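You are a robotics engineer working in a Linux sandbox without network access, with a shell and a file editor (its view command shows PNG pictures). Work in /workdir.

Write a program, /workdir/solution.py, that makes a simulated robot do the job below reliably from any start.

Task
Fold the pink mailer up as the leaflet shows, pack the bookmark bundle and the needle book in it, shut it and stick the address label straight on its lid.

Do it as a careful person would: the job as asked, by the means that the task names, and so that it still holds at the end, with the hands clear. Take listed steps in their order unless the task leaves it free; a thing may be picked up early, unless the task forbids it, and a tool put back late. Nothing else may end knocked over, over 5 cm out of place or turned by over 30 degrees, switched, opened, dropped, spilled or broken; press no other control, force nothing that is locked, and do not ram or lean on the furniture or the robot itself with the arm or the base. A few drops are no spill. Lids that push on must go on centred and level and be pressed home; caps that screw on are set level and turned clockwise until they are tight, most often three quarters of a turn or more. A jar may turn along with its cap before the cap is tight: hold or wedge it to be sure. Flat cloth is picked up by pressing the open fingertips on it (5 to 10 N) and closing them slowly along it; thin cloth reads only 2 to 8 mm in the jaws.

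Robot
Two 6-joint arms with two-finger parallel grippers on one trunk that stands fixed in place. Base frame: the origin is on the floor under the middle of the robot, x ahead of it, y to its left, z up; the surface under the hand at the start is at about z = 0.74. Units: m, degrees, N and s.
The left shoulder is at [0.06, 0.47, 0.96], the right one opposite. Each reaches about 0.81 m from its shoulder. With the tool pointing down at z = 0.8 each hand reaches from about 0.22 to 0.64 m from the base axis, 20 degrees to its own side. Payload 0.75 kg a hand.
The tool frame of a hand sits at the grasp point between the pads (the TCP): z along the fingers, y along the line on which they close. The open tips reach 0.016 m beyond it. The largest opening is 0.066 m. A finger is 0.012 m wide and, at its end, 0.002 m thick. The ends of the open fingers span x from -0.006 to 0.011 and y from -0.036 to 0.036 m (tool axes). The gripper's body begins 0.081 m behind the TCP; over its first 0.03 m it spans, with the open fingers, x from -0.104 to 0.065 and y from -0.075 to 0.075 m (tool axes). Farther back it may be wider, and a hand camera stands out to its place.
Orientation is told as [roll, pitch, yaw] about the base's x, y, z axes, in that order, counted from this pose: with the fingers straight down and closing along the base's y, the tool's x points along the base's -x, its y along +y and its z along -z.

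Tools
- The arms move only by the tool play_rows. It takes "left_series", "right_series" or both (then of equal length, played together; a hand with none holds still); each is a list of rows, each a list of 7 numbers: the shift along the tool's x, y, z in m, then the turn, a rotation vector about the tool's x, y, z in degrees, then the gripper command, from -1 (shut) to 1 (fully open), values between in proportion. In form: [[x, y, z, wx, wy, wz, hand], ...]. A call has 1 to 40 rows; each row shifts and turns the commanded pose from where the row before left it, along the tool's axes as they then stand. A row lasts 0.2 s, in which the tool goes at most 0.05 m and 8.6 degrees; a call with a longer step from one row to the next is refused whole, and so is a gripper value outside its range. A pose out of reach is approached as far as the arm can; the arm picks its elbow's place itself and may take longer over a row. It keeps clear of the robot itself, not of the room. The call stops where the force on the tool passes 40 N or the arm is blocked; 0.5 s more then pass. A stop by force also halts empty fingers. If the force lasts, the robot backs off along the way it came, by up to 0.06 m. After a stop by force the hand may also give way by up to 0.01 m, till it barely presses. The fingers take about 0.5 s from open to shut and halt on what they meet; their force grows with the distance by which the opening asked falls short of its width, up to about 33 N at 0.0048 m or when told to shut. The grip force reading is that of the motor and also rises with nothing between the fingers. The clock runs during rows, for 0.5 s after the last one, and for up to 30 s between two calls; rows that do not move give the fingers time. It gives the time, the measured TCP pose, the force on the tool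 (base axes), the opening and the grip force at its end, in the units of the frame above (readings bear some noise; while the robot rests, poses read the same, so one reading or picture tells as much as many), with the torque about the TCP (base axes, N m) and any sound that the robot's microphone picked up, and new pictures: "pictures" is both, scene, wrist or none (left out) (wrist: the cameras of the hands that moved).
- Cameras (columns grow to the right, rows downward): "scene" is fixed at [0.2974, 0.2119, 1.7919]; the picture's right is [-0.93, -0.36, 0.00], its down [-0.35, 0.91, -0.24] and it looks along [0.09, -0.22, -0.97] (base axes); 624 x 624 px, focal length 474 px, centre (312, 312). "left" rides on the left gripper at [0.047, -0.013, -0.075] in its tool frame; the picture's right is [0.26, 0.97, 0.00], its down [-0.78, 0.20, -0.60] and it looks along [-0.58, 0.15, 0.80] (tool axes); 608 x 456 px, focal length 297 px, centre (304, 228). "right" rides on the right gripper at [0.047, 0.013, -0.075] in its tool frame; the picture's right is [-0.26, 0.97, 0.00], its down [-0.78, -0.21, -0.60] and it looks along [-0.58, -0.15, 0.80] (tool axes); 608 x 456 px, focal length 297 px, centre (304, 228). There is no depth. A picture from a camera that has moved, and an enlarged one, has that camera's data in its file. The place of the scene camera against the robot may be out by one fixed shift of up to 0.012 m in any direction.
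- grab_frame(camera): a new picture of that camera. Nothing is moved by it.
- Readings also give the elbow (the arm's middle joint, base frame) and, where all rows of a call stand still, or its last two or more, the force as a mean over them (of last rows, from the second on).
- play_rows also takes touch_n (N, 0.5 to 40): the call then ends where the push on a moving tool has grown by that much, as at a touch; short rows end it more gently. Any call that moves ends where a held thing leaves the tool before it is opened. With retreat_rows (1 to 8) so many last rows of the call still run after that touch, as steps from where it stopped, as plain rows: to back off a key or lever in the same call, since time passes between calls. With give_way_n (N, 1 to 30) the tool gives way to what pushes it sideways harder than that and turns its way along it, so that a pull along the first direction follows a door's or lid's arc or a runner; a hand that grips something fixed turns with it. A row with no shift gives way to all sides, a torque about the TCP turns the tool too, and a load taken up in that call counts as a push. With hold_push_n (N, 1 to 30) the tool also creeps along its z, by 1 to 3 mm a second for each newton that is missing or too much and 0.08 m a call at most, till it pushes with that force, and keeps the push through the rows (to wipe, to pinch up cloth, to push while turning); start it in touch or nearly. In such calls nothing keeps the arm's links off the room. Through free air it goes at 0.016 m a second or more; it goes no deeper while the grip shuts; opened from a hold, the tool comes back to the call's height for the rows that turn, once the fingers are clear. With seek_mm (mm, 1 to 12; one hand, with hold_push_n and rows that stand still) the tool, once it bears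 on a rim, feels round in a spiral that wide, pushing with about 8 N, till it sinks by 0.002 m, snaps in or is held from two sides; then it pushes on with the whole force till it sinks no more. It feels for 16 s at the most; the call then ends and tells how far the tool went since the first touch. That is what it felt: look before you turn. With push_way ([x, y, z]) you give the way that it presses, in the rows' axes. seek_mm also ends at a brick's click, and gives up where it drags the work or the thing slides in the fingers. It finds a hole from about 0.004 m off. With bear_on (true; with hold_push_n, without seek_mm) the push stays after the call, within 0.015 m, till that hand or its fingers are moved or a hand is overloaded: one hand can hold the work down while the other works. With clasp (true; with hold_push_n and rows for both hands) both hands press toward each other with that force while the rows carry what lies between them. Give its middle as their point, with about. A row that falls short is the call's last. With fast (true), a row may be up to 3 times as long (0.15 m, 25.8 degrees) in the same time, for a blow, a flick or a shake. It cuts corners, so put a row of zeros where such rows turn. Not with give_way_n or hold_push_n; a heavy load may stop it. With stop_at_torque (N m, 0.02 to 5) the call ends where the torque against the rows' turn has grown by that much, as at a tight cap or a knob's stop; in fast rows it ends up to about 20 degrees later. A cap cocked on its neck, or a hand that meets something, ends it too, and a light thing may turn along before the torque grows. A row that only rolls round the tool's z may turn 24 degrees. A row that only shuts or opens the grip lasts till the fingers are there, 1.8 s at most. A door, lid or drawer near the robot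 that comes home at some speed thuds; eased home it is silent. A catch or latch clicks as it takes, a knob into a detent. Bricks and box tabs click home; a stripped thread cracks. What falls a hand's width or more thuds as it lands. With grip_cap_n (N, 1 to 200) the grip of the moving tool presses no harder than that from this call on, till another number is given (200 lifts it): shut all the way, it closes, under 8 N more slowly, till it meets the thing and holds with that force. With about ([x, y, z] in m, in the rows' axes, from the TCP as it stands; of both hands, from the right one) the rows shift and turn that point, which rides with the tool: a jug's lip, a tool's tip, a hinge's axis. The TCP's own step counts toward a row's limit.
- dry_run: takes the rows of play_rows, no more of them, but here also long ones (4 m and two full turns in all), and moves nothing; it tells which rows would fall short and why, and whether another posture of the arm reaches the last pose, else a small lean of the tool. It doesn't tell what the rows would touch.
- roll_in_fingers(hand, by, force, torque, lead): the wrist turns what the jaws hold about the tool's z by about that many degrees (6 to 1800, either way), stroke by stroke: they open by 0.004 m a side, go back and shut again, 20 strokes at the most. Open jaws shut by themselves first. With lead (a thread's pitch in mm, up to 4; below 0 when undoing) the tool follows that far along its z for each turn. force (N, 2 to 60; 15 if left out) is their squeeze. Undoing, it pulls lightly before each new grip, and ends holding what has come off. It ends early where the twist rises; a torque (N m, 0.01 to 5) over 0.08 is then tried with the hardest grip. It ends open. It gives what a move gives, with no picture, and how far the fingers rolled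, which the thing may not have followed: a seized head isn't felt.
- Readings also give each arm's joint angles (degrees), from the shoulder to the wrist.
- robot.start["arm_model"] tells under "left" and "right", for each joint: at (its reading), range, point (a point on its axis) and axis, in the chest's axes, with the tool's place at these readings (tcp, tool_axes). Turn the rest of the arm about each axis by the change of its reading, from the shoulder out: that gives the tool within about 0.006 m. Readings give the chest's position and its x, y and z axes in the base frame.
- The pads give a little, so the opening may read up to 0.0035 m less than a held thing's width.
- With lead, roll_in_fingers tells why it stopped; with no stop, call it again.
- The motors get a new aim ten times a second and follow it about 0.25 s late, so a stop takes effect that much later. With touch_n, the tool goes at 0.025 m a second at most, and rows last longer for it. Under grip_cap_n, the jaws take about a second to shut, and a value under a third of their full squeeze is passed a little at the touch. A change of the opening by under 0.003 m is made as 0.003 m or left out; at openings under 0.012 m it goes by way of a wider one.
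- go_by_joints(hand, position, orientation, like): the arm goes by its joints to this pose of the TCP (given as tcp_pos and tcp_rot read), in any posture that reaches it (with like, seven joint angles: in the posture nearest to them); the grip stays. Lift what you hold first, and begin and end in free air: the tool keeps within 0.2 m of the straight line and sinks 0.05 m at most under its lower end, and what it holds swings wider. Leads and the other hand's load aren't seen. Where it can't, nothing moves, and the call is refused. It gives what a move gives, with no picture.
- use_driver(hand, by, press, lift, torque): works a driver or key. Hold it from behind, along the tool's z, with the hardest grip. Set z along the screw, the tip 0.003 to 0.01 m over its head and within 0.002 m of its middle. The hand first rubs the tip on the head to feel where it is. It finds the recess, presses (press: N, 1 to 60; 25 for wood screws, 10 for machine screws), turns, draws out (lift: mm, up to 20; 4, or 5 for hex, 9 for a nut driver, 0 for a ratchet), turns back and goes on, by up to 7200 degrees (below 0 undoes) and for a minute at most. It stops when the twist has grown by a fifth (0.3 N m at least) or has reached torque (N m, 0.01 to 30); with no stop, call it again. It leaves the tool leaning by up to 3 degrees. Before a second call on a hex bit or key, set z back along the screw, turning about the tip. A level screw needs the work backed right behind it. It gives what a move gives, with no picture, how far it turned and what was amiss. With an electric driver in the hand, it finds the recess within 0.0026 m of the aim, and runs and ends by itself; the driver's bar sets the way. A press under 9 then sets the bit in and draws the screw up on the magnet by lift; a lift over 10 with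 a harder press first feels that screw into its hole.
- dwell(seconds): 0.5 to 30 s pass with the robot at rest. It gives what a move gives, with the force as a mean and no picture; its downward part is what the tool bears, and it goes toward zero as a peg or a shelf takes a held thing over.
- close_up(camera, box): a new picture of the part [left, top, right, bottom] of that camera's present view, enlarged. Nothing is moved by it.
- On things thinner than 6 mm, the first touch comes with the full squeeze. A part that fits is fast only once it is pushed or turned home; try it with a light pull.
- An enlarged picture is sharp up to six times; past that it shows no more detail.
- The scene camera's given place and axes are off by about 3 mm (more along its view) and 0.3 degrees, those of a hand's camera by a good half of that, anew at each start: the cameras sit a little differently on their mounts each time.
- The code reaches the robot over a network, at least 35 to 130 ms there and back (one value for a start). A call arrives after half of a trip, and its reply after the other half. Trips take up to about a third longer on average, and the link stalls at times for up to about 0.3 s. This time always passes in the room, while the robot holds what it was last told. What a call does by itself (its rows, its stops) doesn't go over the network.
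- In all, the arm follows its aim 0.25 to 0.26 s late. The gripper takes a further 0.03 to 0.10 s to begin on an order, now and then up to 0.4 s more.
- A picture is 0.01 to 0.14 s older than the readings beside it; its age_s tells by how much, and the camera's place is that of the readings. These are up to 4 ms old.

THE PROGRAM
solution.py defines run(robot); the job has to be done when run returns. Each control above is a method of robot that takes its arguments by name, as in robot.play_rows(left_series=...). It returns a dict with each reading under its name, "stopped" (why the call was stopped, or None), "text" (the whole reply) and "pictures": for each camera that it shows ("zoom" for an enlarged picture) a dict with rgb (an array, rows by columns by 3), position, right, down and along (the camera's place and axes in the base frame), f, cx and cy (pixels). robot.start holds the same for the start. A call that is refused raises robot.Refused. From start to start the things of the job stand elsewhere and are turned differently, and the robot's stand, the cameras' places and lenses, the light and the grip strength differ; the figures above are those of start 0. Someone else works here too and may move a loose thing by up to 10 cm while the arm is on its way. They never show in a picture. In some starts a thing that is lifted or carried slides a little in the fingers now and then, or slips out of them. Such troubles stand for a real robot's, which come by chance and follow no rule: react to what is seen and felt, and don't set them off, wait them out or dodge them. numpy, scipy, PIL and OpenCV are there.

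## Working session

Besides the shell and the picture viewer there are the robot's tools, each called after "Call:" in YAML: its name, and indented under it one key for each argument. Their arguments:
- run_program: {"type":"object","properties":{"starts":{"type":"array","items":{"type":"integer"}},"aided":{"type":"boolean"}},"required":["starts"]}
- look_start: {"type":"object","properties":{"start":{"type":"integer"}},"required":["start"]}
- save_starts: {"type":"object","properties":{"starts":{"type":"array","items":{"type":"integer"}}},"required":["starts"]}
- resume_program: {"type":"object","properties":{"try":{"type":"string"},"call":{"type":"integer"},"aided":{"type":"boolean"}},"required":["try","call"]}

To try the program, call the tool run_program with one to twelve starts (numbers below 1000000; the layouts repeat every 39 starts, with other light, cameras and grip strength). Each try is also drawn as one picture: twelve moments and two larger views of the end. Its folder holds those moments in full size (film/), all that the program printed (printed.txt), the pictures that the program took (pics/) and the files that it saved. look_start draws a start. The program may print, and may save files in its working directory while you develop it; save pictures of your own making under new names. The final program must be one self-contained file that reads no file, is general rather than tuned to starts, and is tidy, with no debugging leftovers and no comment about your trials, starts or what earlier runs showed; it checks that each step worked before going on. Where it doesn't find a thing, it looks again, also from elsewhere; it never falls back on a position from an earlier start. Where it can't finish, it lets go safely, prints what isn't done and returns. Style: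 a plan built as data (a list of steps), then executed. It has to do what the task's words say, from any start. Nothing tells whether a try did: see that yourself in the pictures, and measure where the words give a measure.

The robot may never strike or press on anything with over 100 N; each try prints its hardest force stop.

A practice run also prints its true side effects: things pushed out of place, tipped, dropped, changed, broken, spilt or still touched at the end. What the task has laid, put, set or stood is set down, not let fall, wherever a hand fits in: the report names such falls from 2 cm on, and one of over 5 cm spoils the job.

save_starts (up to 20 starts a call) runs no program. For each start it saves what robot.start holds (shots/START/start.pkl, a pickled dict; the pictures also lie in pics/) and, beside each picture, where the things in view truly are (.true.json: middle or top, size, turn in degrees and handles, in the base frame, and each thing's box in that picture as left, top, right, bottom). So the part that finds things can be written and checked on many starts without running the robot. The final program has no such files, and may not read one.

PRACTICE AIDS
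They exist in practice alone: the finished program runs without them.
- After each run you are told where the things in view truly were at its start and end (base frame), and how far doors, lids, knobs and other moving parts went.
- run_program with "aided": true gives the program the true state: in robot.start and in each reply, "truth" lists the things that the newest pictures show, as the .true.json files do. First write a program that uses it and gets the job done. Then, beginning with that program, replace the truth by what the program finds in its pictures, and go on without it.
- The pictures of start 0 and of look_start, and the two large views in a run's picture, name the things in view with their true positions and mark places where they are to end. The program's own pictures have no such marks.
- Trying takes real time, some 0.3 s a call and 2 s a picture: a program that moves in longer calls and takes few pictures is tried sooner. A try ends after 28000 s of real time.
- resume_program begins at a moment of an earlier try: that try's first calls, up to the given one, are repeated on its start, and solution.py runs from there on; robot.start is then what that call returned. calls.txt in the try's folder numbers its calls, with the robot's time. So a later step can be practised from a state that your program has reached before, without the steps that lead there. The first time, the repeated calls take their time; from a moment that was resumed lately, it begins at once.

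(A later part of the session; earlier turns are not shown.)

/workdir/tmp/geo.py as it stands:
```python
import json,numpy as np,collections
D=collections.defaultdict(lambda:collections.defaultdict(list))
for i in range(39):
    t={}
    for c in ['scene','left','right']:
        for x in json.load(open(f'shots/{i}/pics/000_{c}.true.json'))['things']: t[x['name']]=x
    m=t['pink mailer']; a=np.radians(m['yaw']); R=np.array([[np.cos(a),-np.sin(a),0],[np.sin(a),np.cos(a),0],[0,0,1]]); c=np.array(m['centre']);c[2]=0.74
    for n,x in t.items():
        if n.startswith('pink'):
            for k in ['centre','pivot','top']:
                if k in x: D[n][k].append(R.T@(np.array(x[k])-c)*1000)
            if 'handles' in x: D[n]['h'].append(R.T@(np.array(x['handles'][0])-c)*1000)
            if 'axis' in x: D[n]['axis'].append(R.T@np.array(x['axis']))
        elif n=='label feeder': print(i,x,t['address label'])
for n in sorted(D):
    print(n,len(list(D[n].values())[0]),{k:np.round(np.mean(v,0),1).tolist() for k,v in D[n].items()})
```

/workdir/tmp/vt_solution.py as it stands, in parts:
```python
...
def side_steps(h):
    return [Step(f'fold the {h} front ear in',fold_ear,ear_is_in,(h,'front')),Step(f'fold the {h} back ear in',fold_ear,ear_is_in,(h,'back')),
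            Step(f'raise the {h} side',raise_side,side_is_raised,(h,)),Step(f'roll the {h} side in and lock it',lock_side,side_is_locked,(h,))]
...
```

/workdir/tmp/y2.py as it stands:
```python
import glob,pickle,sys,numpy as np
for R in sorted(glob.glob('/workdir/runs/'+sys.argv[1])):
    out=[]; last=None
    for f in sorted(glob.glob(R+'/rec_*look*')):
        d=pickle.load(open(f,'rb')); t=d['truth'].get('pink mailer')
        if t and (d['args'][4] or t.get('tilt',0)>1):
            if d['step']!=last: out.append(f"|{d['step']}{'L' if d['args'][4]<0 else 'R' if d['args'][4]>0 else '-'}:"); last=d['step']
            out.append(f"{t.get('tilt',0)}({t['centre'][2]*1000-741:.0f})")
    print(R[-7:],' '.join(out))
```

```bash
cd /workdir; cat src/h_pack.py
```

```text
## Packing and shutting
Load=namedtuple('Load','name grip origin')  # grip: the pose of the fingertips in the thing's frame
def item_grip(tilt): return shift(0,0,-12)@Ry(tilt)@hand((0,0,0),-EZ,EY,EX)
def way_in(M,name,grip,turn):
    """The way of a hand that brings a thing over the left wall and down into the mailer."""
    floor=ITEMS[name].floor; spots=[(-165,-43,99),(-40,-38,95),(0,-14,91),(0,-3,floor+46),(0,2,floor+21)]
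    return [M@shift(*spot)@Rx(6)@Rz(turn)@grip for spot in spots]
def set_out(rig):
    """Leaves the mailer where it can be packed, shut and labelled, with both hands off it."""
    M=np.eye(4); work=[('left',way_in(M,'needle book',item_grip(0),180)[1:]),('left',shut_poses(M,rig.folds)[::3])]
    make_room(rig,[*work,('right',lay_way(M,corner_grip(0,1)))],'right')
    for h in HANDS: park(rig,h)
def is_set_out(rig):
    look(rig,'lid'); return not any(arm.holds for arm in rig.arm.values())
def pack(rig,name):
    """Takes a thing by its long sides and sets it down in the mailer."""
    h='left'; arm=rig.arm[h]; size=ITEMS[name].size; opening=min(66,size[1]+16); park(rig,h); look(rig,'lid'); item=find_item(rig,name)
    card=cKDTree(at(rig.mailer,card_points(rig.folds)))
    def rate(option):
        grip=item_grip(option[0]); T=item@Rz(option[1])@grip
        return min(ease(rig,h,[up(T,95),T],card,'tray')[0],ease(rig,h,way_in(rig.mailer,name,grip,option[2]))[0])
    _,(tilt,turn,turn_in)=first_good([(tilt,turn,turn_in) for tilt in(0,12,-12,24,-24) for turn in(0,180) for turn_in in(180,0)],rate)
    grip=item_grip(tilt); item=item@Rz(turn); travel(rig,h,up(item@grip,60),ease(rig,h,[up(item@grip,95),item@grip])[1],opening,[up(item@grip,35)]); rig.settle(h)
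    item=look_again(rig,h,name,item); T=item@grip; rig.move(h,up(T,20),free=True); rig.move(h,T,speed=30)
    if arm.lag()[2]<-5: raise Trouble(f'a finger came down on something beside the {name}')
    pinch(rig,h,size[1]-1,name,slack=3.5,wait=1,grip_cap_n=25); arm.carries=Load(name,grip,item)
    rig.move(h,up(T,95),speed=80); check_grip(rig,h); look(rig,'lid'); way=way_in(rig.mailer,name,grip,turn_in)
    rig.move(h,Swing(arm.solve(way[0],bend=ease(rig,h,way)[1])),free=True); check_grip(rig,h); look(rig)
    way=way_in(rig.mailer,name,grip_now(rig,h),turn_in); rig.move(h,*way[1:3],speed=80,free=True); check_grip(rig,h); rig.move(h,*way[3:],speed=40)
    if arm.lag()[2]<-13: raise Trouble(f'the {name} does not go down into the mailer')
    arm.carries=None; unpinch(rig,h,size[1]+5,*[moved(way[4],rig.mailer,*d) for d in((0,-4,20),(0,-22,80-ITEMS[name].floor))],speed=40)
def grip_now(rig,h):
    """The grip on a carried thing, which may have slid along the fingers."""
    arm=rig.arm[h]; load=arm.carries; expected=arm.tip()@inv(load.grip); now,seen=search_thing([view_from(rig,h)],load.name,expected,24,0); slid=(inv(expected)@now)[0,3]; dev('in hand',round(seen,2),round(slid,1))
    return shift(-slid*(seen>.35),0,0)@load.grip
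def is_packed(rig,name):
    size,floor=ITEMS[name]; plane=rig.mailer@shift(0,0,floor+size[2]); T,seen=search_thing(take_views(rig,around(plane,110),['left']),name,plane,56,90)
    corners=at(inv(rig.mailer)@T,CORNERS*size/2); dev('packed',round(seen,2),np.abs(corners[:,:2]).max(0).round())
    return seen>.3 and np.all(np.abs(corners[:,:2])<(92,60))
def check_grip(rig,h):
    arm=rig.arm[h]
    if abs(arm.opening-arm.held_width)>4:
        name=arm.carries.name; arm.carries=None; unpinch(rig,h,66); raise Trouble(f'the {name} slipped out of the fingers')
def put_back(rig,h):
    """Sets a carried thing down where it was taken."""
    arm=rig.arm[h]; load=arm.carries; T=load.origin@load.grip; here=arm.goal()
    rig.move(h,up(here,max(0,TABLE+95-here[2,3]))); travel(rig,h,up(T,95),then=[up(T,30)]); rig.move(h,up(T,2),speed=30)
    arm.carries=None; unpinch(rig,h,66,up(T,70))
def on_lid(lid,tuck,name,d):
    """The point on the outside of the lid or its tuck flap that lies d beyond the crease between them."""
    return at(folded(name,{'back':90,'lid':lid,'tuck':tuck}),(2,209.9+d,0))
def lid_touch(M,point,slope,offset):
    R=Rx(slope)[:3,:3]; return posed(M,-1,point+5.8*sind(25)*R[:,2],R@lean(25,0),R@EY,-EX,offset)
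def straddle(M,lid,tuck,slope=None,width=58):
    """One fingertip lies on the tuck flap; the other one on the lid, unless a slope of the hand is given."""
    point=on_lid(lid,tuck,'tuck',38); span=on_lid(lid,tuck,'lid',-34)-point
    if slope is None: slope,width=atan2d(span[2],span[1]),np.linalg.norm(span)
    return To(lid_touch(M,point,slope,-width/2),width,(0,0,-np.interp(lid,[0,50,70],[5,8,12])))
SHUT_KEYS=[(-15,88,0),(0,90,-6),(12,90,-12),(25,91),(35,95),(45,102),(52,109),(57,113),(63,113),(69,112)]
PUSH_HOME=[(74,50,30,14),(80,56,18,17),(86,58,8,19),(91,58,3,18)]  # the lid's angle, the opening, the slope, the push
def shut_keys(folds):
    """The keys that are still to go from where the lid and its tuck flap stand."""
    lid,tuck=folds['lid'],folds['tuck']; slope=[np.interp(lid,[-15,12],[0,-12])]*int(lid<18)
    return [(lid,tuck,*slope),(lid+3,tuck+12,*slope)]+[key for key in SHUT_KEYS if key[0]>lid+6]
def shut_poses(M,folds):
    poses=[straddle(M,*key).pose for key in shut_keys(folds)]; return [moved(poses[0],M,0,12,22),*poses]
def shut(rig):
    """Draws the lid down by its tuck flap, steers the flap behind the front wall and pushes the lid home."""
    h='left'; arm=rig.arm[h]
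    park(rig,'right'); look(rig,'lid','tuck'); approach(rig,h,shut_poses(rig.mailer,rig.folds),58,'lid','tuck')
    rig.move(h,*shut_poses(rig.mailer,rig.folds)[:2],free=True)
    for key in shut_keys(rig.folds)[1:]:
        rig.folds.update(lid=key[0],tuck=key[1]); rig.move(h,straddle(rig.mailer,*key),speed=30,turn=20); dev('lid',key[:2],angles=('lid','tuck'),force=h,when=key[0] in(0,35,57,69))
        if key[0] in(35,57): look(rig,slack=2)
    for lid,width,slope,push in PUSH_HOME:
        rig.folds.update(lid=lid,tuck=180-lid); T=lid_touch(rig.mailer,on_lid(lid,0,'lid',-31),slope,width/2)
        rig.move(h,To(T,width,-push*(rig.mailer@Rx(lid/2-45))[:3,2]),speed=25,wait=1); dev('home',lid,angles=('lid','tuck'),force=h)
        if arm.lag()[2]<-10: break
    rig.move(h,Push(0),up(arm.goal(),70))
def is_shut(rig):
    look(rig,'lid',slack=10); return rig.folds['lid']>86
## The label
LABEL_SPOT=shift(20,2,60)  # where the leaflet shows it
HINGE=-11.5  # the line about which the label's free edge bends up
DROOP=7  # by how much the label hangs lower than the fingers point
CREEP=shift(0,4,0)@Rz(-2)  # how the label shifts as it lies down
def corner_grip(swing,flip):
    """The pads lie on the faces of the label's right front corner."""
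    R=Rz(swing)[:3,:3]; return hand((30,-22,0),R@EY,EZ,flip*R@EX)
def tilted(pitch,y=HINGE): return shift(0,y,0)@Rx(-pitch)@shift(0,-y,0)
def peel_way(label,grip,pitch):
    """The lower pad, sloping by pitch, rises under the free edge and bends it up against the upper pad."""
    def under(bend,width,z=0): return To(label@shift(0,23.5*(cosd(pitch)-cosd(bend)),23.5*(sind(bend)-sind(pitch))+z)@tilted(pitch)@shift(0,0,width/2)@grip,width)
    start=under(0,50,-7)
    return [To(back(start.pose,30),50),start]+[under(share*pitch,width) for share,width in((0,50),(.25,40),(.5,28),(.75,16),(1,6),(1,0))]
def lay_way(M,grip,pitch=40):
    """The label comes down on its far edge, and then lies down flat up to the corner that is held."""
    return [M@LABEL_SPOT@inv(CREEP)@shift(0,0,z)@tilted(pitch,y)@grip for z,y in((45,35),(20,35),(0,35),(0,HINGE))]
def peel_label(rig):
    h='right'; arm=rig.arm[h]
    for x in HANDS: park(rig,x)
    look(rig); label=find_label(rig)
    def poses(grip,pitch): way=peel_way(label,grip,pitch); return [way[0].pose,way[1].pose,way[-1].pose,up(way[-1].pose,85)]
    def rate(option):
        grip=corner_grip(*option[:2]); return min(ease(rig,h,poses(grip,option[2]),touch='feeder')[0],ease(rig,h,lay_way(rig.mailer,grip))[0])
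    rating,(swing,flip,pitch)=first_good([(swing,flip,pitch) for pitch in(50,55,45,60,40,65,35,70) for swing in(0,-20,20) for flip in(1,-1)],rate)
    dev('label plan',round(rating),swing,flip,pitch)
    grip=corner_grip(swing,flip); start=poses(grip,pitch)[0]; travel(rig,h,up(start,15),ease(rig,h,poses(grip,pitch),touch='feeder')[1],50,[start]); rig.settle(h)
    label=look_again(rig,h,'label',label); way=peel_way(label,grip,pitch); rig.move(h,*way[:2],speed=30,free=True); rig.move(h,*way[2:],Grip(0,4),speed=20)
    dev('label pinch',round(arm.opening,1)); arm.carries=Load('label',grip,label); rig.move(h,up(way[-1].pose,20),speed=30); rig.move(h,up(way[-1].pose,85))
def label_is_held(rig):
    """Brings the label over the lid, where the other hand sees how it lies in the fingers."""
    h='right'; arm=rig.arm[h]
    if not arm.carries: return False
    way=lay_way(rig.mailer,arm.carries.grip); travel(rig,h,way[0],ease(rig,h,way)[1]); rig.settle(h); expected=arm.tip()@inv(arm.carries.grip)@tilted(DROOP)
    peer(rig,'left',expected); label,seen=search_thing(take_views(rig,around(expected,90),['left']),'label',expected,16,20); dev('label held',round(seen,2),diff(expected,label))
    length,angle=apart(expected,label); label=between(expected,label,.5 if length<7 and angle<4 else 1)@tilted(-DROOP)
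    if seen>.55: arm.carries=arm.carries._replace(grip=inv(label)@arm.tip())
    if seen<.3: arm.carries=None
    return arm.carries is not None
def lay_label(rig):
    h='right'; look(rig,slack=10); way=lay_way(rig.mailer,rig.arm[h].carries.grip); rig.move(h,*way[:2],free=True); rig.settle(h); look(rig)
    way=lay_way(rig.mailer,rig.arm[h].carries.grip); rig.move(h,way[1],free=True); rig.move(h,*way[2:],speed=20,wait=2)
def label_is_laid(rig): return rig.arm['right'].tip()[2,3]<TABLE+75
def dab(rig,points,force):
    """Presses the label down at these points with the left fingertips, and stays on the last one."""
    h='left'; other=rig.arm['right']; busy=cKDTree(arm_points(other.h,other.q+other.offset,12))
    def poses(leaning): return [stand(rig.mailer@LABEL_SPOT,-1,(x,y,0),*leaning) for x,y in points]
    def rate(leaning): return ease(rig,h,[up(poses(leaning)[0],40),*poses(leaning)],busy,width=0)[0]
    rating,leaning=first_good([(tilt,azimuth,roll) for roll in(90,-90,0) for tilt in(20,28,35,44,10) for azimuth in(15,35,0,-30)],rate); dev('dab',round(rating),leaning)
    way=poses(leaning); let_go(rig,h); travel(rig,h,up(way[0],40),ease(rig,h,[up(way[0],40),*way])[1],0)
    for T in way[:-1]: rig.move(h,up(T,12),T,Push(force),Grip(0,2),Push(0),up(T,12),speed=50)
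    rig.move(h,up(way[-1],12),way[-1],Push(force+3),speed=50); rig.arm[h].holds='label'
def leave_label(rig):
    """The glue clings to the lower finger, so the other hand sticks the label down while that one slides out."""
    h='right'; arm=rig.arm[h]
    if arm.carries:
        dab(rig,[(-30,23),(0,23),(30,23),(-30,0),(8,7)],9); T=lay_way(rig.mailer,arm.carries.grip)[-1]; T=T@shift(0,6*np.sign(T[2,1]),0)
        rig.move(h,To(T,12),Grip(12,2),speed=20); arm.carries=None
        for d in(6,12,20,35): rig.move(h,moved(T,rig.mailer,0,-d,0),speed=20,wait=2)
        rig.move(h,up(arm.goal(),40))
    park(rig,h); let_go(rig,'left')
def label_is_on(rig):
    peer(rig,'left',rig.mailer@LABEL_SPOT,260); look(rig,slack=10); spot=rig.mailer@LABEL_SPOT
    label,seen=search_thing(take_views(rig,around(spot,90),['left']),'label',spot,32,30); dev('label on',round(seen,2),diff(spot,label))
    return seen>.4 and np.all(np.abs(at(inv(rig.mailer)@label,CORNERS*(45,35,0))[:,:2])<(88,54))
def rub_label(rig):
    """Presses the label down all over, from its middle outward."""
    dab(rig,[(0,0),(-30,0),(-30,23),(0,23),(30,23),(30,0),(30,-23),(0,-23),(-30,-23)],9); let_go(rig,'left')
def stand_clear(rig):
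    for h in HANDS: park(rig,h)
def is_clear(rig): return all(np.linalg.norm(arm.tip()[:3,3]-rig.mailer[:3,3])>200 for arm in rig.arm.values())
```

```bash
cd /workdir; grep -rn "lean(28,-90)" --include=*.py . | cut -c1-200 | head; ls runs/080_start*/ -d; cd tmp; python3 y2.py '080_*' | sed 's/fold the //g' | cut -c1-420; cat ../build.py; cat ../fk.sh
```

```text
./src/f_hold.py:12:    return posed(M,sg,np.array([87.4,-6,20]),lean(28,-90)-.07*EX,EX,EY)
./solution.py:659:    return posed(M,sg,np.array([87.4,-6,20]),lean(28,-90)-.07*EX,EX,EY)
./tmp/vt_solution.py:659:    return posed(M,sg,np.array([87.4,-6,20]),lean(28,-90)-.07*EX,EX,EY)
./tmp/keep.py:659:    return posed(M,sg,np.array([87.4,-6,20]),lean(28,-90)-.05*EX,EX,EY)
./tmp/fake_solution.py:659:    return posed(M,sg,np.array([87.4,-6,20]),lean(28,-90)-.07*EX,EX,EY)
./runs/075_start2/solution.py:375:    return posed(M,sg,np.array([87.4,-6,20]),lean(28,-90)-.05*EX,EX,EY)
./runs/087_start20/solution.py:659:    return posed(M,sg,np.array([87.4,-6,20]),lean(28,-90)-.07*EX,EX,EY)
./runs/087_start9/solution.py:659:    return posed(M,sg,np.array([87.4,-6,20]),lean(28,-90)-.07*EX,EX,EY)
./runs/077_start3/solution.py:375:    return posed(M,sg,np.array([87.4,-6,20]),lean(28,-90)-.05*EX,EX,EY)
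./runs/087_start6/solution.py:659:    return posed(M,sg,np.array([87.4,-6,20]),lean(28,-90)-.07*EX,EX,EY)
runs/080_start1/
runs/080_start10/
runs/080_start15/
runs/080_start28/
runs/080_start36/
runs/080_start46/
runs/080_start50/
runs/080_start65/
_start1 |right front ear inL: 1(2) 1(2) 1(1) |right back ear inL: 1(1) 1(1) 0(1) 0(1) |raise the right sideL: 0(1) 0(1) 0(1) 0(1) 1(2) 1(2) 1(2) |roll the right side in and lock itL: 1(2) 1(2) 0(1) |bend the tuck flapL: 0(1) 0(1) 0(1) 0(1) |right wing inL: 0(1) 0(1) 0(1) 0(1) 0(1) |left wing inL: 0(1) 0(1) 2(3) 2(3) 2(3) 2(3) |set the mailer out for packingR: 2(3)
start10 |right front ear inL: 2(3) 2(3) 2(3) |right back ear inL: 2(3) 2(3) 2(3) 2(3) |raise the right sideL: 2(3) 1(3) 1(2) 1(2) 1(2) 1(2) |roll the right side in and lock itL: 1(2) 1(2) 0(1) |bend the tuck flapL: 0(1) 0(1) 0(1) 0(0) |right wing inL: 0(0) 0(0) 0(1) 0(1) 0(1) 0(1) |left wing inL: 0(1) 0(1) 2(3) 2(4) 2(3) 2(4) |set the mailer out for packingR: 2(4) 2(4)
start15 |right front ear inL: 2(4) 2(4) 2(4) |right back ear inL: 2(4) 2(4) 2(3) 2(4) |raise the right sideL: 2(4) 2(4) 1(3) 1(3) 2(3) 2(4) |roll the right side in and lock itL: 2(4) 2(4) 1(2) |bend the tuck flapL: 1(2) 1(2) 1(3) 1(2) |right wing inL: 1(2) 1(2) 1(2) 0(1) 1(2) |left wing inL: 1(2) 1(2) 1(3) 1(3) 1(1) 1(2) |set the mailer out for packingR: 1(1) 1(2)
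start28 |right front ear inL: 2(3) 2(3) 2(3) |right back ear inL: 2(3) 2(3) 2(3) 2(3) |raise the right sideL: 2(3) 2(3) 1(2) 1(2) 2(3) 2(3) 2(3) |roll the right side in and lock itL: 2(3) 2(3) 0(1) |bend the tuck flapL: 0(1) 0(1) 1(1) 0(1) |right wing inL: 0(1) 0(1) 0(0) 0(0) 0(1) 0(1) |left wing inL: 0(1) 0(1) 1(2) 1(2) 0(1) 0(1) |set the mailer out for packingR: 0(1) 0(1)
start36 |right front ear inL: 2(4) 3(5) 2(4) |right back ear inL: 2(4) 2(4) 2(4) 2(4) |raise the right sideL: 2(4) 2(3) 1(2) 1(2) 2(3) 2(3) 3(4) |roll the right side in and lock itL: 3(4) 2(3) 2(3) 1(1) |bend the tuck flapL: 1(1) 1(1) 1(2) 1(1) |right wing inL: 1(1) 1(1) 1(1) 0(1) 0(1) 0(1) |left wing inL: 0(1) 0(1) 1(2) 1(2) 1(2) 1(3) |set the mailer out for packingR: 1(3)
start46 |right front ear inL: 3(5) 3(5) 2(4) |right back ear inL: 2(4) 2(4) 2(4) 3(5) |raise the right sideL: 3(5) 2(4) 2(3) 2(3) 2(4) 2(4) 3(5) |roll the right side in and lock itL: 3(5) 2(4) 2(4) 2(4) 1(3) 1(3) 2(3) 1(3) 1(3) 2(3) 7(11) |bend the tuck flapL: 7(12) 7(12) 3(5) 1(2) |right wing inL: 1(2) 1(2) 2(3) 2(3) 2(4) |left wing inL: 2(4) 2(4)
start50 |right front ear inL: 2(4) 2(4) 2(3) |right back ear inL: 2(3) 2(3) 2(3) 2(3) |raise the right sideL: 2(3) 2(3) 1(2) 1(2) 2(3) 2(4) 3(5) |roll the right side in and lock itL: 3(5) 3(5) 1(2) |bend the tuck flapL: 1(2) 1(2) 1(2) 1(2) |right wing inL: 1(2) 1(2) 1(2) 0(1) 1(1) |left wing inL: 1(1) 1(1) 1(2) 1(1) 0(0) 0(1) |set the mailer out for packingR: 0(1) 0(1)
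start65 |right front ear inL: 2(4) 2(4) 2(4) |right back ear inL: 2(4) 2(4) 2(4) 2(4) |raise the right sideL: 2(4) 2(3) 1(3) 1(3) 2(4) 2(4) 3(5) |roll the right side in and lock itL: 3(5) 2(4) 2(4) 1(2) |bend the tuck flapL: 1(2) 1(2) 1(3) 1(2) |right wing inL: 1(2) 1(3) 2(3) 2(3) 1(3) 2(3) |left wing inL: 2(3) 2(3) 2(3) 2(4) 2(3) 2(4) |set the mailer out for packingR: 2(4) 2(4)
"""python3 build.py [truth] [quiet] [resume=RUN:STEP] [stop=N] [tries=N] [extra=file] -> dev version of solution.py"""
import sys,glob,pickle,os
o=dict(a.split('=') if '=' in a else (a,1) for a in sys.argv[1:])
s=''.join(open(f).read() for f in sorted(glob.glob('/workdir/src/[a-h]*_*.py')))
if 'truth' in o: s+=open('/workdir/dev/truth.py').read()
if 'extra' in o: s+=open(o['extra']).read()
s+=open('/workdir/src/i_plan.py').read()+open('/workdir/dev/hook.py').read()
if 'truth' not in o and os.path.exists('/workdir/dev/spy.py'): s+=open('/workdir/dev/spy.py').read()
if 'after' in o: s+=open(o['after']).read()
R=None
if 'resume' in o:
    run,step=o['resume'].split(':'); run=os.path.basename(glob.glob(f"/workdir/runs/{int(run.split(chr(46))[0]):03d}_start"+(run.split(chr(46))[1] if chr(46) in run else "*"))[0]); R=(run,int(step))
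    print('resume',run,'call',pickle.load(open('/workdir/runs/%s/step%02d.pkl'%R,'rb'))['rig']['n'])
s+=f"RESUME={R}; STOP={o.get('stop',99)}; VERBOSE={'quiet' not in o}; TRIES={o.get('tries','TRIES')}; AIDED=False\n"
compile(s,'solution.py','exec'); open(o.get('out','/workdir/solution.py'),'w').write(s)
cd /workdir; python3 build.py truth tries=1 out=tmp/fake_solution.py $B && OMP_NUM_THREADS=1 OPENBLAS_NUM_THREADS=1 python3 dev/fake2.py "$@"
```

```bash
cd /workdir; for d in runs/08[07]_*; do echo -n "$d: "; awk '/ == 1 /,/ == 2 /' $d/log.txt | grep -E "place|spot|hold |dragged" | cut -d' ' -f3- | cut -c1-60 | tr '\n' '|' | cut -c1-420; echo; done; cat dev/fake2.py | head -70
```

```text
runs/080_start1: spot left 16 ((10, -5, 3), 48, -55, 30)|hold left lag[0 2 0] F[ 0  1 15]|

runs/080_start10: spot right 16 ((10, -5, 3), 35, -30, 0)|hold right lag[-1  1  1] F[ 0  1 11]|

runs/080_start15: place 20 [305.  20.] -80|spot left 16 ((170, 0, 3), 15, 0, 0)|hold left lag[0 0 0] F[2 0 9]|spot right 16 ((170, 0, 3), 15, 0, 0)|hold right lag[ 0 -1  0] F[ 1 -1  9]|dragged left lag[4 0 0] F[ 2  7 11]|dragged right lag[-3 -1  0] F[-2 10 12]|place 20 [305.  20.] -80|spot left 16 ((170, 0, 3), 15, 0, 0)|hold left lag[1 0 0] F[1 0 7]|spot right 16 ((170, 0, 3), 15, 0, 0)|hold right lag[-1  0  0] F[-1  2  5]|dragged le

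runs/080_start28: place 20 [305.  10.] -90|spot left 16 ((170, 0, 3), 15, 0, 0)|hold left lag[ 1 -2 -1] F[ 2  4 12]|spot right 16 ((120, 0, 3), 30, 80, 0)|hold right lag[ 0 -1  0] F[ 1  1 15]|dragged left lag[ 2  0 -1] F[ 6  3 12]|dragged right lag[3 3 0] F[  8 -13  18]|spot right 16 ((10, 12, 3), 35, -55, 0)|hold right lag[ 0  0 -2] F[-1 -1 13]|

runs/080_start36: place 20 [305.  10.] -90|spot left 16 ((110, 75, 3), 15, 45, 90)|hold left lag[-1 -1 -1] F[ 0  1 18]|spot right 16 ((120, 0, 3), 15, 0, 0)|hold right lag[0 2 0] F[ 2 -3 15]|dragged left lag[ 1 -1 -1] F[-12 -13  21]|dragged right lag[1 5 0] F[-5 -1 13]|spot right 16 ((10, -5, 3), 35, -55, 30)|hold right lag[ 0  0 -1] F[-1  1 11]|

runs/080_start46: place 20 [290.  10.] -100|spot left 16 ((170, 0, 3), 15, 0, 0)|hold left lag[2 3 1] F[-4 -3  9]|spot right 16 ((170, 0, 3), 15, 80, -90)|hold right lag[-1 -1  1] F[-1  2 10]|dragged left lag[0 3 1] F[2 1 9]|dragged right lag[-3 -6  2] F[-4  7 10]|spot right 16 ((10, 12, 3), 35, -55, 0)|hold right lag[1 0 0] F[-2  0 12]|

runs/080_start50: spot left 16 ((10, -5, 3), 18, -55, -30)|hold left lag[-1 -2 -1] F[ 5  3 14]|

runs/080_start65: place 20 [305. -10.] -80|spot left 16 ((170, 0, 3), 15, 0, 0)|hold left lag[ 1  0 -1] F[ 0  0 12]|spot right 16 ((120, 0, 3), 15, 45, 0)|hold right lag[ 0 -2  0] F[-6  3  8]|dragged left lag[ 3 -1 -1] F[5 5 9]|dragged right lag[-1 -2  0] F[ 5 -7 14]|spot right 16 ((10, -5, 3), 48, -30, 0)|hold right lag[-1  3  0] F[ 3 -2 18]|

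runs/087_start13: place 20 [305.  10.] -90|spot left 16 ((170, 0, 3), 15, 0, 0)|hold left lag[-1  0  0] F[ 0  2 12]|spot right 16 ((120, 0, 3), 15, 0, 0)|hold right lag[-2  0 -1] F[ 0 -1 10]|dragged left lag[ 2 -2  0] F[ 3 10 13]|dragged right lag[-1 -1  0] F[ 2  2 12]|spot right 16 ((10, -5, 3), 35, -55, 0)|hold right lag[-2  0 -1] F[-2  2 11]|

runs/087_start18: place 20 [305.  10.] -90|spot left 16 ((170, 0, 3), 15, 0, 0)|hold left lag[ 0 -1  0] F[ 0  4 13]|spot right 16 ((170, 0, 3), 15, 45, 0)|hold right lag[ 0 -1  0] F[-1  1 13]|dragged left lag[ 4 -3  2] F[4 8 6]|dragged right lag[-2 -2  0] F[ 3  1 16]|place 20 [305.  10.] -90|spot left 16 ((170, 0, 3), 15, 0, 0)|hold left lag[ 0 -2 -1] F[ 1  2 10]|spot right 16 ((170, 0, 3), 15, 0, 0)|hold right lag[-1  0  0] F[ 2 -1 1

runs/087_start19: spot right 3 ((10, 12, 3), 18, -55, -30)|tight spot right 3 ((10, 12, 3), 18, -55, -30)|hold right lag[ 2  0 -7] F[3 0 4]|spot right -6 ((10, 12, 3), 18, 15, 30)|tight spot right -6 ((10, 12, 3), 18, 15, 30)|hold right lag[ 0 -2 -2] F[-3  0  4]|spot right -18 ((10, 12, 3), 18, 15, -70)|tight spot right -18 ((10, 12, 3), 18, 15, -70)|hold right lag[-1 -1 -7] F[ 2 -1  4]|

runs/087_start20: spot right 16 ((10, -5, 3), 35, -30, 0)|hold right lag[ 0  0 -2] F[-3  5  8]|

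runs/087_start22: place 20 [305.  60.] -90|spot left 16 ((170, 0, 3), 30, 80, 0)|hold left lag[ 0 -1 -1] F[ 1  4 20]|spot right 16 ((170, 0, 3), 15, 45, 0)|hold right lag[ 0  0 -1] F[ 0  0 17]|dragged left lag[-6  4 -1] F[ -5 -17  22]|dragged right lag[-4 -4  0] F[-4  6 16]|spot right 16 ((10, -5, 3), 35, -55, 30)|hold right lag[-1  0  0] F[ 1  0 12]|

runs/087_start23: place 20 [305. -10.] -90|spot left 16 ((170, 0, 3), 15, 0, 0)|hold left lag[1 0 0] F[ 1  5 12]|spot right 16 ((170, 0, 3), 30, 80, 0)|hold right lag[-2  1 -1] F[ 1  0 19]|dragged left lag[ 6 -4  0] F[ 1  6 14]|dragged right lag[3 4 0] F[  7 -12  20]|spot left 16 ((10, -5, 3), 35, -55, 0)|hold left lag[ 0 -2 -1] F[-3 -2 20]|

runs/087_start4: place 20 [340. -50.] -80|spot left 16 ((170, 0, 3), 15, 0, 0)|hold left lag[ 0  0 -1] F[-1 -2 14]|spot right 16 ((170, 0, 3), 15, 45, 0)|hold right lag[ 0 -2  0] F[-1  1 17]|dragged left lag[ 3 -3 -1] F[ 1  6 12]|dragged right lag[ 3 -1  0] F[ -1 -11  15]|spot left 16 ((10, -5, 3), 35, -55, 0)|hold left lag[ 0 -1 -1] F[ 0  2 15]|

runs/087_start6: place 20 [305. -10.] -90|spot left 16 ((170, 0, 3), 15, 0, 0)|hold left lag[0 1 1] F[ 0  1 17]|spot right 16 ((170, 0, 3), 15, 0, 0)|hold right lag[ 0 -1  0] F[-2  1  9]|dragged left lag[ 4 -7  1] F[-5  5 17]|dragged right lag[-1 -3  0] F[-4  8 15]|spot left 16 ((10, -5, 3), 35, -55, 0)|hold left lag[-2  0 -1] F[ 3  2 11]|

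runs/087_start8: place 20 [290. -20.] -90|spot left 16 ((170, 0, 3), 15, 0, 0)|hold left lag[ 0  0 -1] F[ 2  6 12]|spot right 16 ((170, 0, 3), 15, 45, 0)|hold right lag[ 0 -1 -1] F[ 1 -2 13]|dragged left lag[ 3 -3 -1] F[ 4  7 10]|dragged right lag[-5 -5  0] F[ 3  7 15]|spot left 16 ((10, -5, 3), 35, -55, 0)|hold left lag[ 1  0 -2] F[-2 -1 13]|spot left 16 ((10, -5, 3), 35, -55, 0)|hold left lag[ 0  0 -2] F[ 0  2 10]|

runs/087_start9: spot left 16 ((10, -5, 3), 35, -30, 0)|hold left lag[ 0 -2 -2] F[ 5  0 10]|spot left 16 ((10, -5, 3), 35, -55, 0)|hold left lag[-1  0 -1] F[ 7  0 11]|

"""offline stand-in: python3 dev/fake2.py START... [-v] [-n] (tmp/fake_solution.py; checks reach, joints, clearances)"""
import sys,json,glob,pickle,numpy as np,re,time,inspect,builtins
G={}; exec(open('/workdir/tmp/fake_solution.py').read(),G); G.update(cd=G['cosd'],sd=G['sind']); B=G['BODY']; exec(open('/workdir/dev/geo.py').read(),G); globals().update({k:v for k,v in G.items() if k[0]!='_'})
def truth_of(n):
    t={}
    for f in glob.glob(f'/workdir/shots/{n%39}/pics/*.true.json'): t.update({x['name']:x for x in json.load(open(f))['things']})
    return list(t.values())
class Fake:
    Refused=ZeroDivisionError
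    def __init__(s,n):
        s.n=n; s.start=pickle.load(open(f'/workdir/shots/{n%39}/start.pkl','rb')); s.start['truth']=truth_of(n); s.r=dict(s.start,pictures={}); s.rows=0; s.folds={}; s.M=None; s.out=[]; s.worst={}
    def note(s,line):
        if '-n' in sys.argv or re.match('TROUBLE|NOT |tight',line): s.out.append(f'  {G["RIG"].step[:22]}: {line}')
    def watch(s,rig,steps):
        o=[]; worst={}; new=dict(rig.folds); M=rig.mailer; n=max(map(len,steps.values()))
        for i in sorted(set(list(range(0,n,3))+[n-1])):
            t=(i+1)/n; st={h:(steps[h][min(i,len(steps[h])-1)][:2] if h in steps else (rig.arm[h].q_wanted,rig.arm[h].width)) for h in HANDS}
            st={h:(q+rig.arm[h].offset,max(w,rig.arm[h].held_width)) for h,(q,w) in st.items()}
            f={k:s.folds.get(k,0)*(1-t)+v*t for k,v in new.items()}; Mt=between(s.M,M,t) if s.M is not None else M
            c=clearances(st,Mt,f,rig.things); P=at(Mt,card_points(f)); c.update({('card',k):box_room(b,P) for k,b in rig.things.items()}); c['card','leaflet']=leaflet_room(rig,P) if new['back']>59 else 99
            for h in HANDS: c[h[0]+'.hand','leaflet']=leaflet_room(rig,arm_points(h,*st[h]))
            for k,d in c.items(): worst[k]=min(worst.get(k,99),d)
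        s.folds=new; s.M=M
        for h,p in steps.items():
            Q=np.array([x[0] for x in p]); m=np.abs(Q[:,4]).min()
            if m<9 and not any(f.function in('travel','survey') for f in inspect.stack(0)[:5]): o.append(h[0]+f' SING{m:.0f}')
        card=lambda k:k[1] in PANELS
        lim=lambda k:-99 if card(k) and '-c' not in sys.argv and re.search('tip|fing',k[0]) else -4.6 if 'tip' in k[0] and not k[1].startswith('r.') else -1.9 if 'fing' in k[0] and not k[1].startswith('r.') else 10 if k[1]=='robot' or k[1].startswith('r.') else 0 if card(k) or k[1]=='leaflet' else 3
        bad={k:d for k,d in worst.items() if d<lim(k) and not(k[1]=='tray' and 'pack' in rig.step and re.search('tip|fing',k[0])) and not(k[1]=='feeder' and 'peel' in rig.step and re.search('tip|fing',k[0]))}
        bad={k:d for k,d in bad.items() if not(k[1] in('lid','tuck','L wing','R wing') and (re.search('stand the back|back ear',rig.step) and 'push_wall' in [f.function for f in inspect.stack(0)] or 'back ear' in rig.step or 'stand the front' in rig.step and d>-4))}
        tag='/'.join(f.function for f in inspect.stack(0)[2:] if f.function not in('play','move','settle','attempt','carry_out','run','<module>','one','_play') and f.filename=='<string>')
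        if '-v' in sys.argv and (bad or o): s.out.append(' '.join(['  ',rig.step[:22]+':',tag,str(n),*o,*[f'{a}/{b}:{d:.0f}' for (a,b),d in bad.items()]]))
        for k,d in [*bad.items(),*[((x[:6],''),0) for x in o]]:
            w=s.worst.setdefault(rig.step[:22],{})
            if d<w.get(k,(99,))[0]: w[k]=(d,tag.split('/')[-2] if '/' in tag else '')
    def play_rows(s,**k):
        text=''; rig=G['RIG']
        for h in HANDS:
            if h+'_series' in k:
                a=rig.arm[h]; T=fk(h,a.q_expected); sg=-1 if h=='left' else 1; rows=len(k[h+'_series'])
                s.r[h+'_tcp_pos']=T[:3,3]/1000; s.r[h+'_tcp_rot']=Rotation.from_matrix(T[:3,:3]@DOWN).as_euler('xyz',degrees=True)
                s.r[h+'_joint angles']=np.insert(a.q_expected*[sg,1,1,sg,1,sg],2,0); s.r[h+'_opening']=max(a.width,a.held_width)/1000
                if a.held_width==9.6 and a.goal()[2,3]<TABLE+16: text='heard: click'
        s.rows+=rows+2.5
        return dict(s.r,text=text,stopped=None)
    def go_by_joints(s,hand,like,**k):
        a=G['RIG'].arm[hand]; sg=SIDE[hand]; a.q_expected=np.delete(like,2)*[sg,1,1,sg,1,sg]; s.flips+=1; return s.play_rows(**{hand+'_series':[0]*5})
    flips=0
    def dwell(s,seconds): s.rows+=5*seconds; return dict(s.r,text='',stopped=None)
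G['FAKE']=True; _play=Rig.play
def play(rig,states,**k): rig.robot.watch(rig,states); _play(rig,states,**k)
if '-f' not in sys.argv: Rig.play=play
def one(n):
    f=Fake(n); t=time.time(); G['print']=lambda *a:f.out.append(' '.join(map(str,a))) if a[0]=='FAILED' else None; G['run'](f)
    return '\n'.join([f'{n}: sim {f.rows/5:.0f}s flips {f.flips}']+f.out+[f'   {k}: '+' '.join(f'{a}/{b}:{d:.0f}({t})' for (a,b),(d,t) in w.items()) for k,w in f.worst.items()])
if __name__=='__main__':
    from multiprocessing import Pool
    starts=[int(a) for a in sys.argv[1:] if a.isdigit()] or range(39)
    with Pool(2) as p:
        for o in p.imap(one,starts): print(o,flush=True)
```

```bash
cd /workdir; for s in 4 6 8 9 13 18 20 22; do echo "=== $s"; awk '/ == /{step=$4} /tight|NOTE|TROUBLE|stop:|unsettled|astray|unsure|NOT DONE/ && !/held thing/ {print "step" step, substr($0,1,150)}' runs/087_start$s/log.txt; done
```

```text
=== 4
step7 358 536 stop: stopped in row 10 (left hand): the force on the tool passed its limit at 40 N (the reading
step7 358 536 TROUBLE a hand was stopped
step7 363 541 NOT DONE raise the left side
step7 385 570 stop: stopped in row 13 (left hand): the force on the tool passed its limit at 40 N (the reading
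step7 385 570 TROUBLE a hand was stopped
step7 390 575 NOT DONE raise the left side
=== 6
step19 751 1081 unsure 662 10
=== 8
step1 80 101 stop: stopped in row 4 (right hand): the force on the tool passed its limit at 40 N (the reading
step1 80 101 TROUBLE a hand was stopped
step1 85 105 NOT DONE raise the back wall
step6 373 530 TROUBLE the left hand cannot reach [514.  34. 763.]
step6 378 535 NOT DONE fold the left back ear in
step6 430 609 NOT DONE fold the left back ear in
step8 499 705 unsettled left 3 0.6
step19 849 1164 unsure 669 3
step22 894 1238 NOTE 6 right hand out of reach, approached as far as the arm can: row 3 (row 3: the arm would meet the robot's body; short by 0.004 m and 0.0
step22 895 1239 NOTE 3 right hand out of reach, approached as far as the arm can: row 1 (row 1: the arm would meet the robot's body; short by 0.004 m and 0.0
=== 9
step1 76 92 NOT DONE raise the back wall
step19 800 1146 unsure 752 10
step22 847 1223 NOTE 6 right hand out of reach, approached as far as the arm can: row 4 (row 4: the arm would meet the robot's body; short by 0.004 m and 0.0
=== 13
step5 290 458 tight way right -2
=== 18
=== 20
step11 476 681 tight way right -1
=== 22
step5 290 437 tight way right -2
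step6 330 493 TROUBLE the mailer has moved
step6 332 497 NOT DONE fold the left back ear in
step11 502 731 stop: stopped in row 13 (right hand): the force on the tool passed its limit at 40 N (the readin
step11 502 731 TROUBLE a hand was stopped
step11 506 734 NOT DONE raise the right side
step22 846 1196 NOTE 4 right hand out of reach, approached as far as the arm can: row 1 (row 1: the arm would meet the robot's body; short by 0.004 m and 0.0
step22 847 1197 NOTE 3 right hand out of reach, approached as far as the arm can: row 1 (row 1: the arm would meet the robot's body; short by 0.004 m and 0.0
step22 849 1199 NOTE 6 right hand out of reach, approached as far as the arm can: row 1 (row 1: the arm would meet the robot's body; short by 0.004 m and 0.0
step22 850 1199 NOTE 5 right hand out of reach, approached as far as the arm can: row 1 (row 1: the arm would meet the robot's body; short by 0.004 m and 0.0
step22 851 1200 NOTE 4 right hand out of reach, approached as far as the arm can: row 1 (row 1: the arm would meet the robot's body; short by 0.004 m and 0.0
step22 852 1201 NOTE 3 right hand out of reach, approached as far as the arm can: row 1 (row 1: the arm would meet the robot's body; short by 0.004 m and 0.0
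```

```bash
cd /workdir; grep -h -B3 -A1 "stop: stopped.*force" runs/087_start4/log.txt runs/087_start22/log.txt | cut -c1-330; echo; awk '/ == 1 /,/ == 2 /' runs/087_start8/log.txt | tail -n +14 | cut -c1-230 | head -42; echo; awk '/ == 1 /,/ == 2 /' runs/087_start9/log.txt | cut -c1-200 | head -28
```

```text
355 529 look (-0.4,-0.0,0.0) err(-1.9,6.7,0.4) 951/22 LI=1/0(e0,s5)
356 531 lag [-0.2 -0.8 -1.4]
357 534 pinch L inner 56.5
358 536 stop: stopped in row 10 (left hand): the force on the tool passed its limit at 40 N (the reading
358 536 TROUBLE a hand was stopped
--
382 562 look (-0.3,0.1,-0.0) err(-2.0,6.8,0.6) 956/31 LI=5/5(e6,s5)
383 565 lag [ 0.5 -0.  -1.2]
384 567 pinch L inner 56.9
385 570 stop: stopped in row 13 (left hand): the force on the tool passed its limit at 40 N (the reading
385 570 TROUBLE a hand was stopped
--
499 723 look (0.1,-0.0,-0.1) err(4.2,3.9,-0.9) 1083/23 RI=1/0(e0,s5)
500 725 lag [-0.6 -1.1 -1.2]
501 728 pinch R inner 58.7
502 731 stop: stopped in row 13 (right hand): the force on the tool passed its limit at 40 N (the readin
502 731 TROUBLE a hand was stopped

50 62 spot left 16 ((10, -5, 3), 35, -55, 0)
55 69 look (-0.1,-0.0,-0.1) err(-0.7,0.4,-0.0) 1235/18 RW=0/0(e2,s2)
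56 71 lag [-0.3 -0.7 -2.1]
57 74 pinch R wing 55.7
58 76 pried 54.0
63 80 look (-0.9,0.4,0.2) err(-0.5,-0.1,0.2) 1170/25 RW=10/10(e4,s2)
71 92 look (0.1,0.1,0.1) err(-0.4,-0.0,0.3) 1444/34
72 94 hold left lag[ 1  0 -2] F[-2 -1 13]
75 94 look (-0.3,-0.2,-0.0) err(-0.6,-0.3,0.2) 1406/33
78 98 push 0 -2.3 lag[ 0  0 -2] F[  9 -11  11]
79 99 push 0 -3.0 lag[-11  -8  -2] F[ 9 -8  6]
80 101 stop: stopped in row 4 (right hand): the force on the tool passed its limit at 40 N (the reading
80 101 TROUBLE a hand was stopped
85 105 look (-1.4,-0.6,-0.1) err(-0.2,0.3,0.1) 1348/56 back=3/0(e2,s1) lid=-3/999(e-4,s2)
85 105 NOT DONE raise the back wall
88 105 look (-0.2,-0.3,-0.0) err(-0.4,0.1,0.1) 1377/57 back=3/0(e3,s1) lid=-3/999(e-3,s2)
91 105 look (0.2,0.0,0.0) err(-0.1,0.1,0.1) 1408/65
92 112 spot left 16 ((10, -5, 3), 35, -55, 0)
97 117 look (-0.4,0.2,-0.1) err(-0.6,0.2,0.0) 1220/25 RW=13/12(e14,s2)
104 127 look (0.3,0.0,0.1) err(-0.2,0.3,0.1) 1465/39
105 130 hold left lag[ 0  0 -2] F[ 0  2 10]
108 130 look (-0.6,-0.7,-0.0) err(-0.8,-0.4,0.1) 1410/32
111 134 push 0 -1.7 lag[ 0 -1 -2] F[  7 -10   8]
112 135 push 0 -3.0 lag[-10  -7  -2] F[ 12 -10  12]
113 137 push 2 -0.4 lag[-11  -9   3] F[ 8 -6  7]
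114 139 push 15 2.9 lag[-5 -3  4] F[-2  5 -1]
115 141 push 30 2.8 lag[-3 -8 -5] F[ 4 -4  4]
116 143 push 45 2.2 lag[-2 -4 -6] F[ 1  2 -6]
117 145 push 60 1.3 lag[ 0 -1 -5] F[-3 11 -7]
118 146 push 74 -0.0 lag[ 1  2 -3] F[-3 12 -8]
118 146 lifted
119 149 push 56 -2.3 lag[1 5 0] F[ 4 -7  4]
120 151 push 40 -0.8 lag[-2 -1  2] F[0 2 3]
123 151 look (-0.2,-1.9,-0.7) err(-1.2,-0.3,-0.6) 1459/44
127 154 look (0.1,0.4,0.1) err(-1.1,0.2,-0.5) 1379/29 back=30/31(e36,s1) lid=0/999(e0,s2)
127 154 == 2 stand the back wall up

25 30 == 1 raise the back wall
28 30 look (-0.1,0.1,-0.0) err(-1.3,-1.4,-0.1) 1625/30 back=0/999(e0,s1) lid=-0/999(e0,s2)
31 30 look (0.1,0.1,0.0) err(-1.2,-1.3,-0.1) 1626/27
31 30 spot left 16 ((10, -5, 3), 35, -30, 0)
36 40 look (0.0,-0.1,-0.0) err(-1.2,-1.4,-0.1) 1045/34 RW=-0/0(e-0,s2)
37 43 lag [-1.5 -0.  -1.5]
38 46 pinch R wing 55.2
39 48 pried 51.5
44 52 look (-0.7,-0.8,0.9) err(-1.6,-1.3,-0.2) 1126/20 RW=9/10(e4,s2)
52 64 look (0.3,0.4,0.0) err(-1.3,-0.9,-0.1) 1447/51
53 67 hold left lag[ 0 -2 -2] F[ 5  0 10]
56 67 look (-0.4,-0.2,-0.0) err(-0.8,-1.4,-0.1) 1505/50
60 72 push 0 -0.5 lag[ 0  0 -1] F[  1 -13   6]
61 74 push 0 -0.6 lag[-2  0  0] F[  2 -13   6]
62 76 push 2 2.1 lag[-11  -4   3] F[2 2 4]
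63 78 push 15 5.6 lag[-4 -1  4] F[ -3  16 -12]
64 80 push 30 1.3 lag[-2 -3 -8] F[ 1 -9  4]
65 82 push 45 -0.0 lag[-3 -3 -5] F[ 2 -9  5]
66 84 push 60 -0.9 lag[-3  1 -1] F[-1 19 -9]
67 85 push 74 -2.8 lag[-2  2 -1] F[ 0 16 -8]
67 85 lifted
68 87 push 56 -2.5 lag[ 0  3 -1] F[  1 -12   3]
69 89 push 40 -0.7 lag[-2  0  3] F[0 5 0]
72 89 look (-0.1,-4.2,-2.3) err(-1.5,-1.2,-0.5) 1400/54
76 92 look (0.0,0.0,0.0) err(-1.5,-1.2,-0.5) 1403/62 back=25/28(e34,s1) lid=4/999(e2,s2)
76 92 NOT DONE raise the back wall
79 92 look (0.0,0.0,-0.0) err(-1.5,-1.2,-0.5) 1434/55 back=25/28(e25,s1) lid=4/999(e4,s2)
82 92 look (0.1,0.0,0.0) err(-1.4,-1.1,-0.4) 1348/56
```

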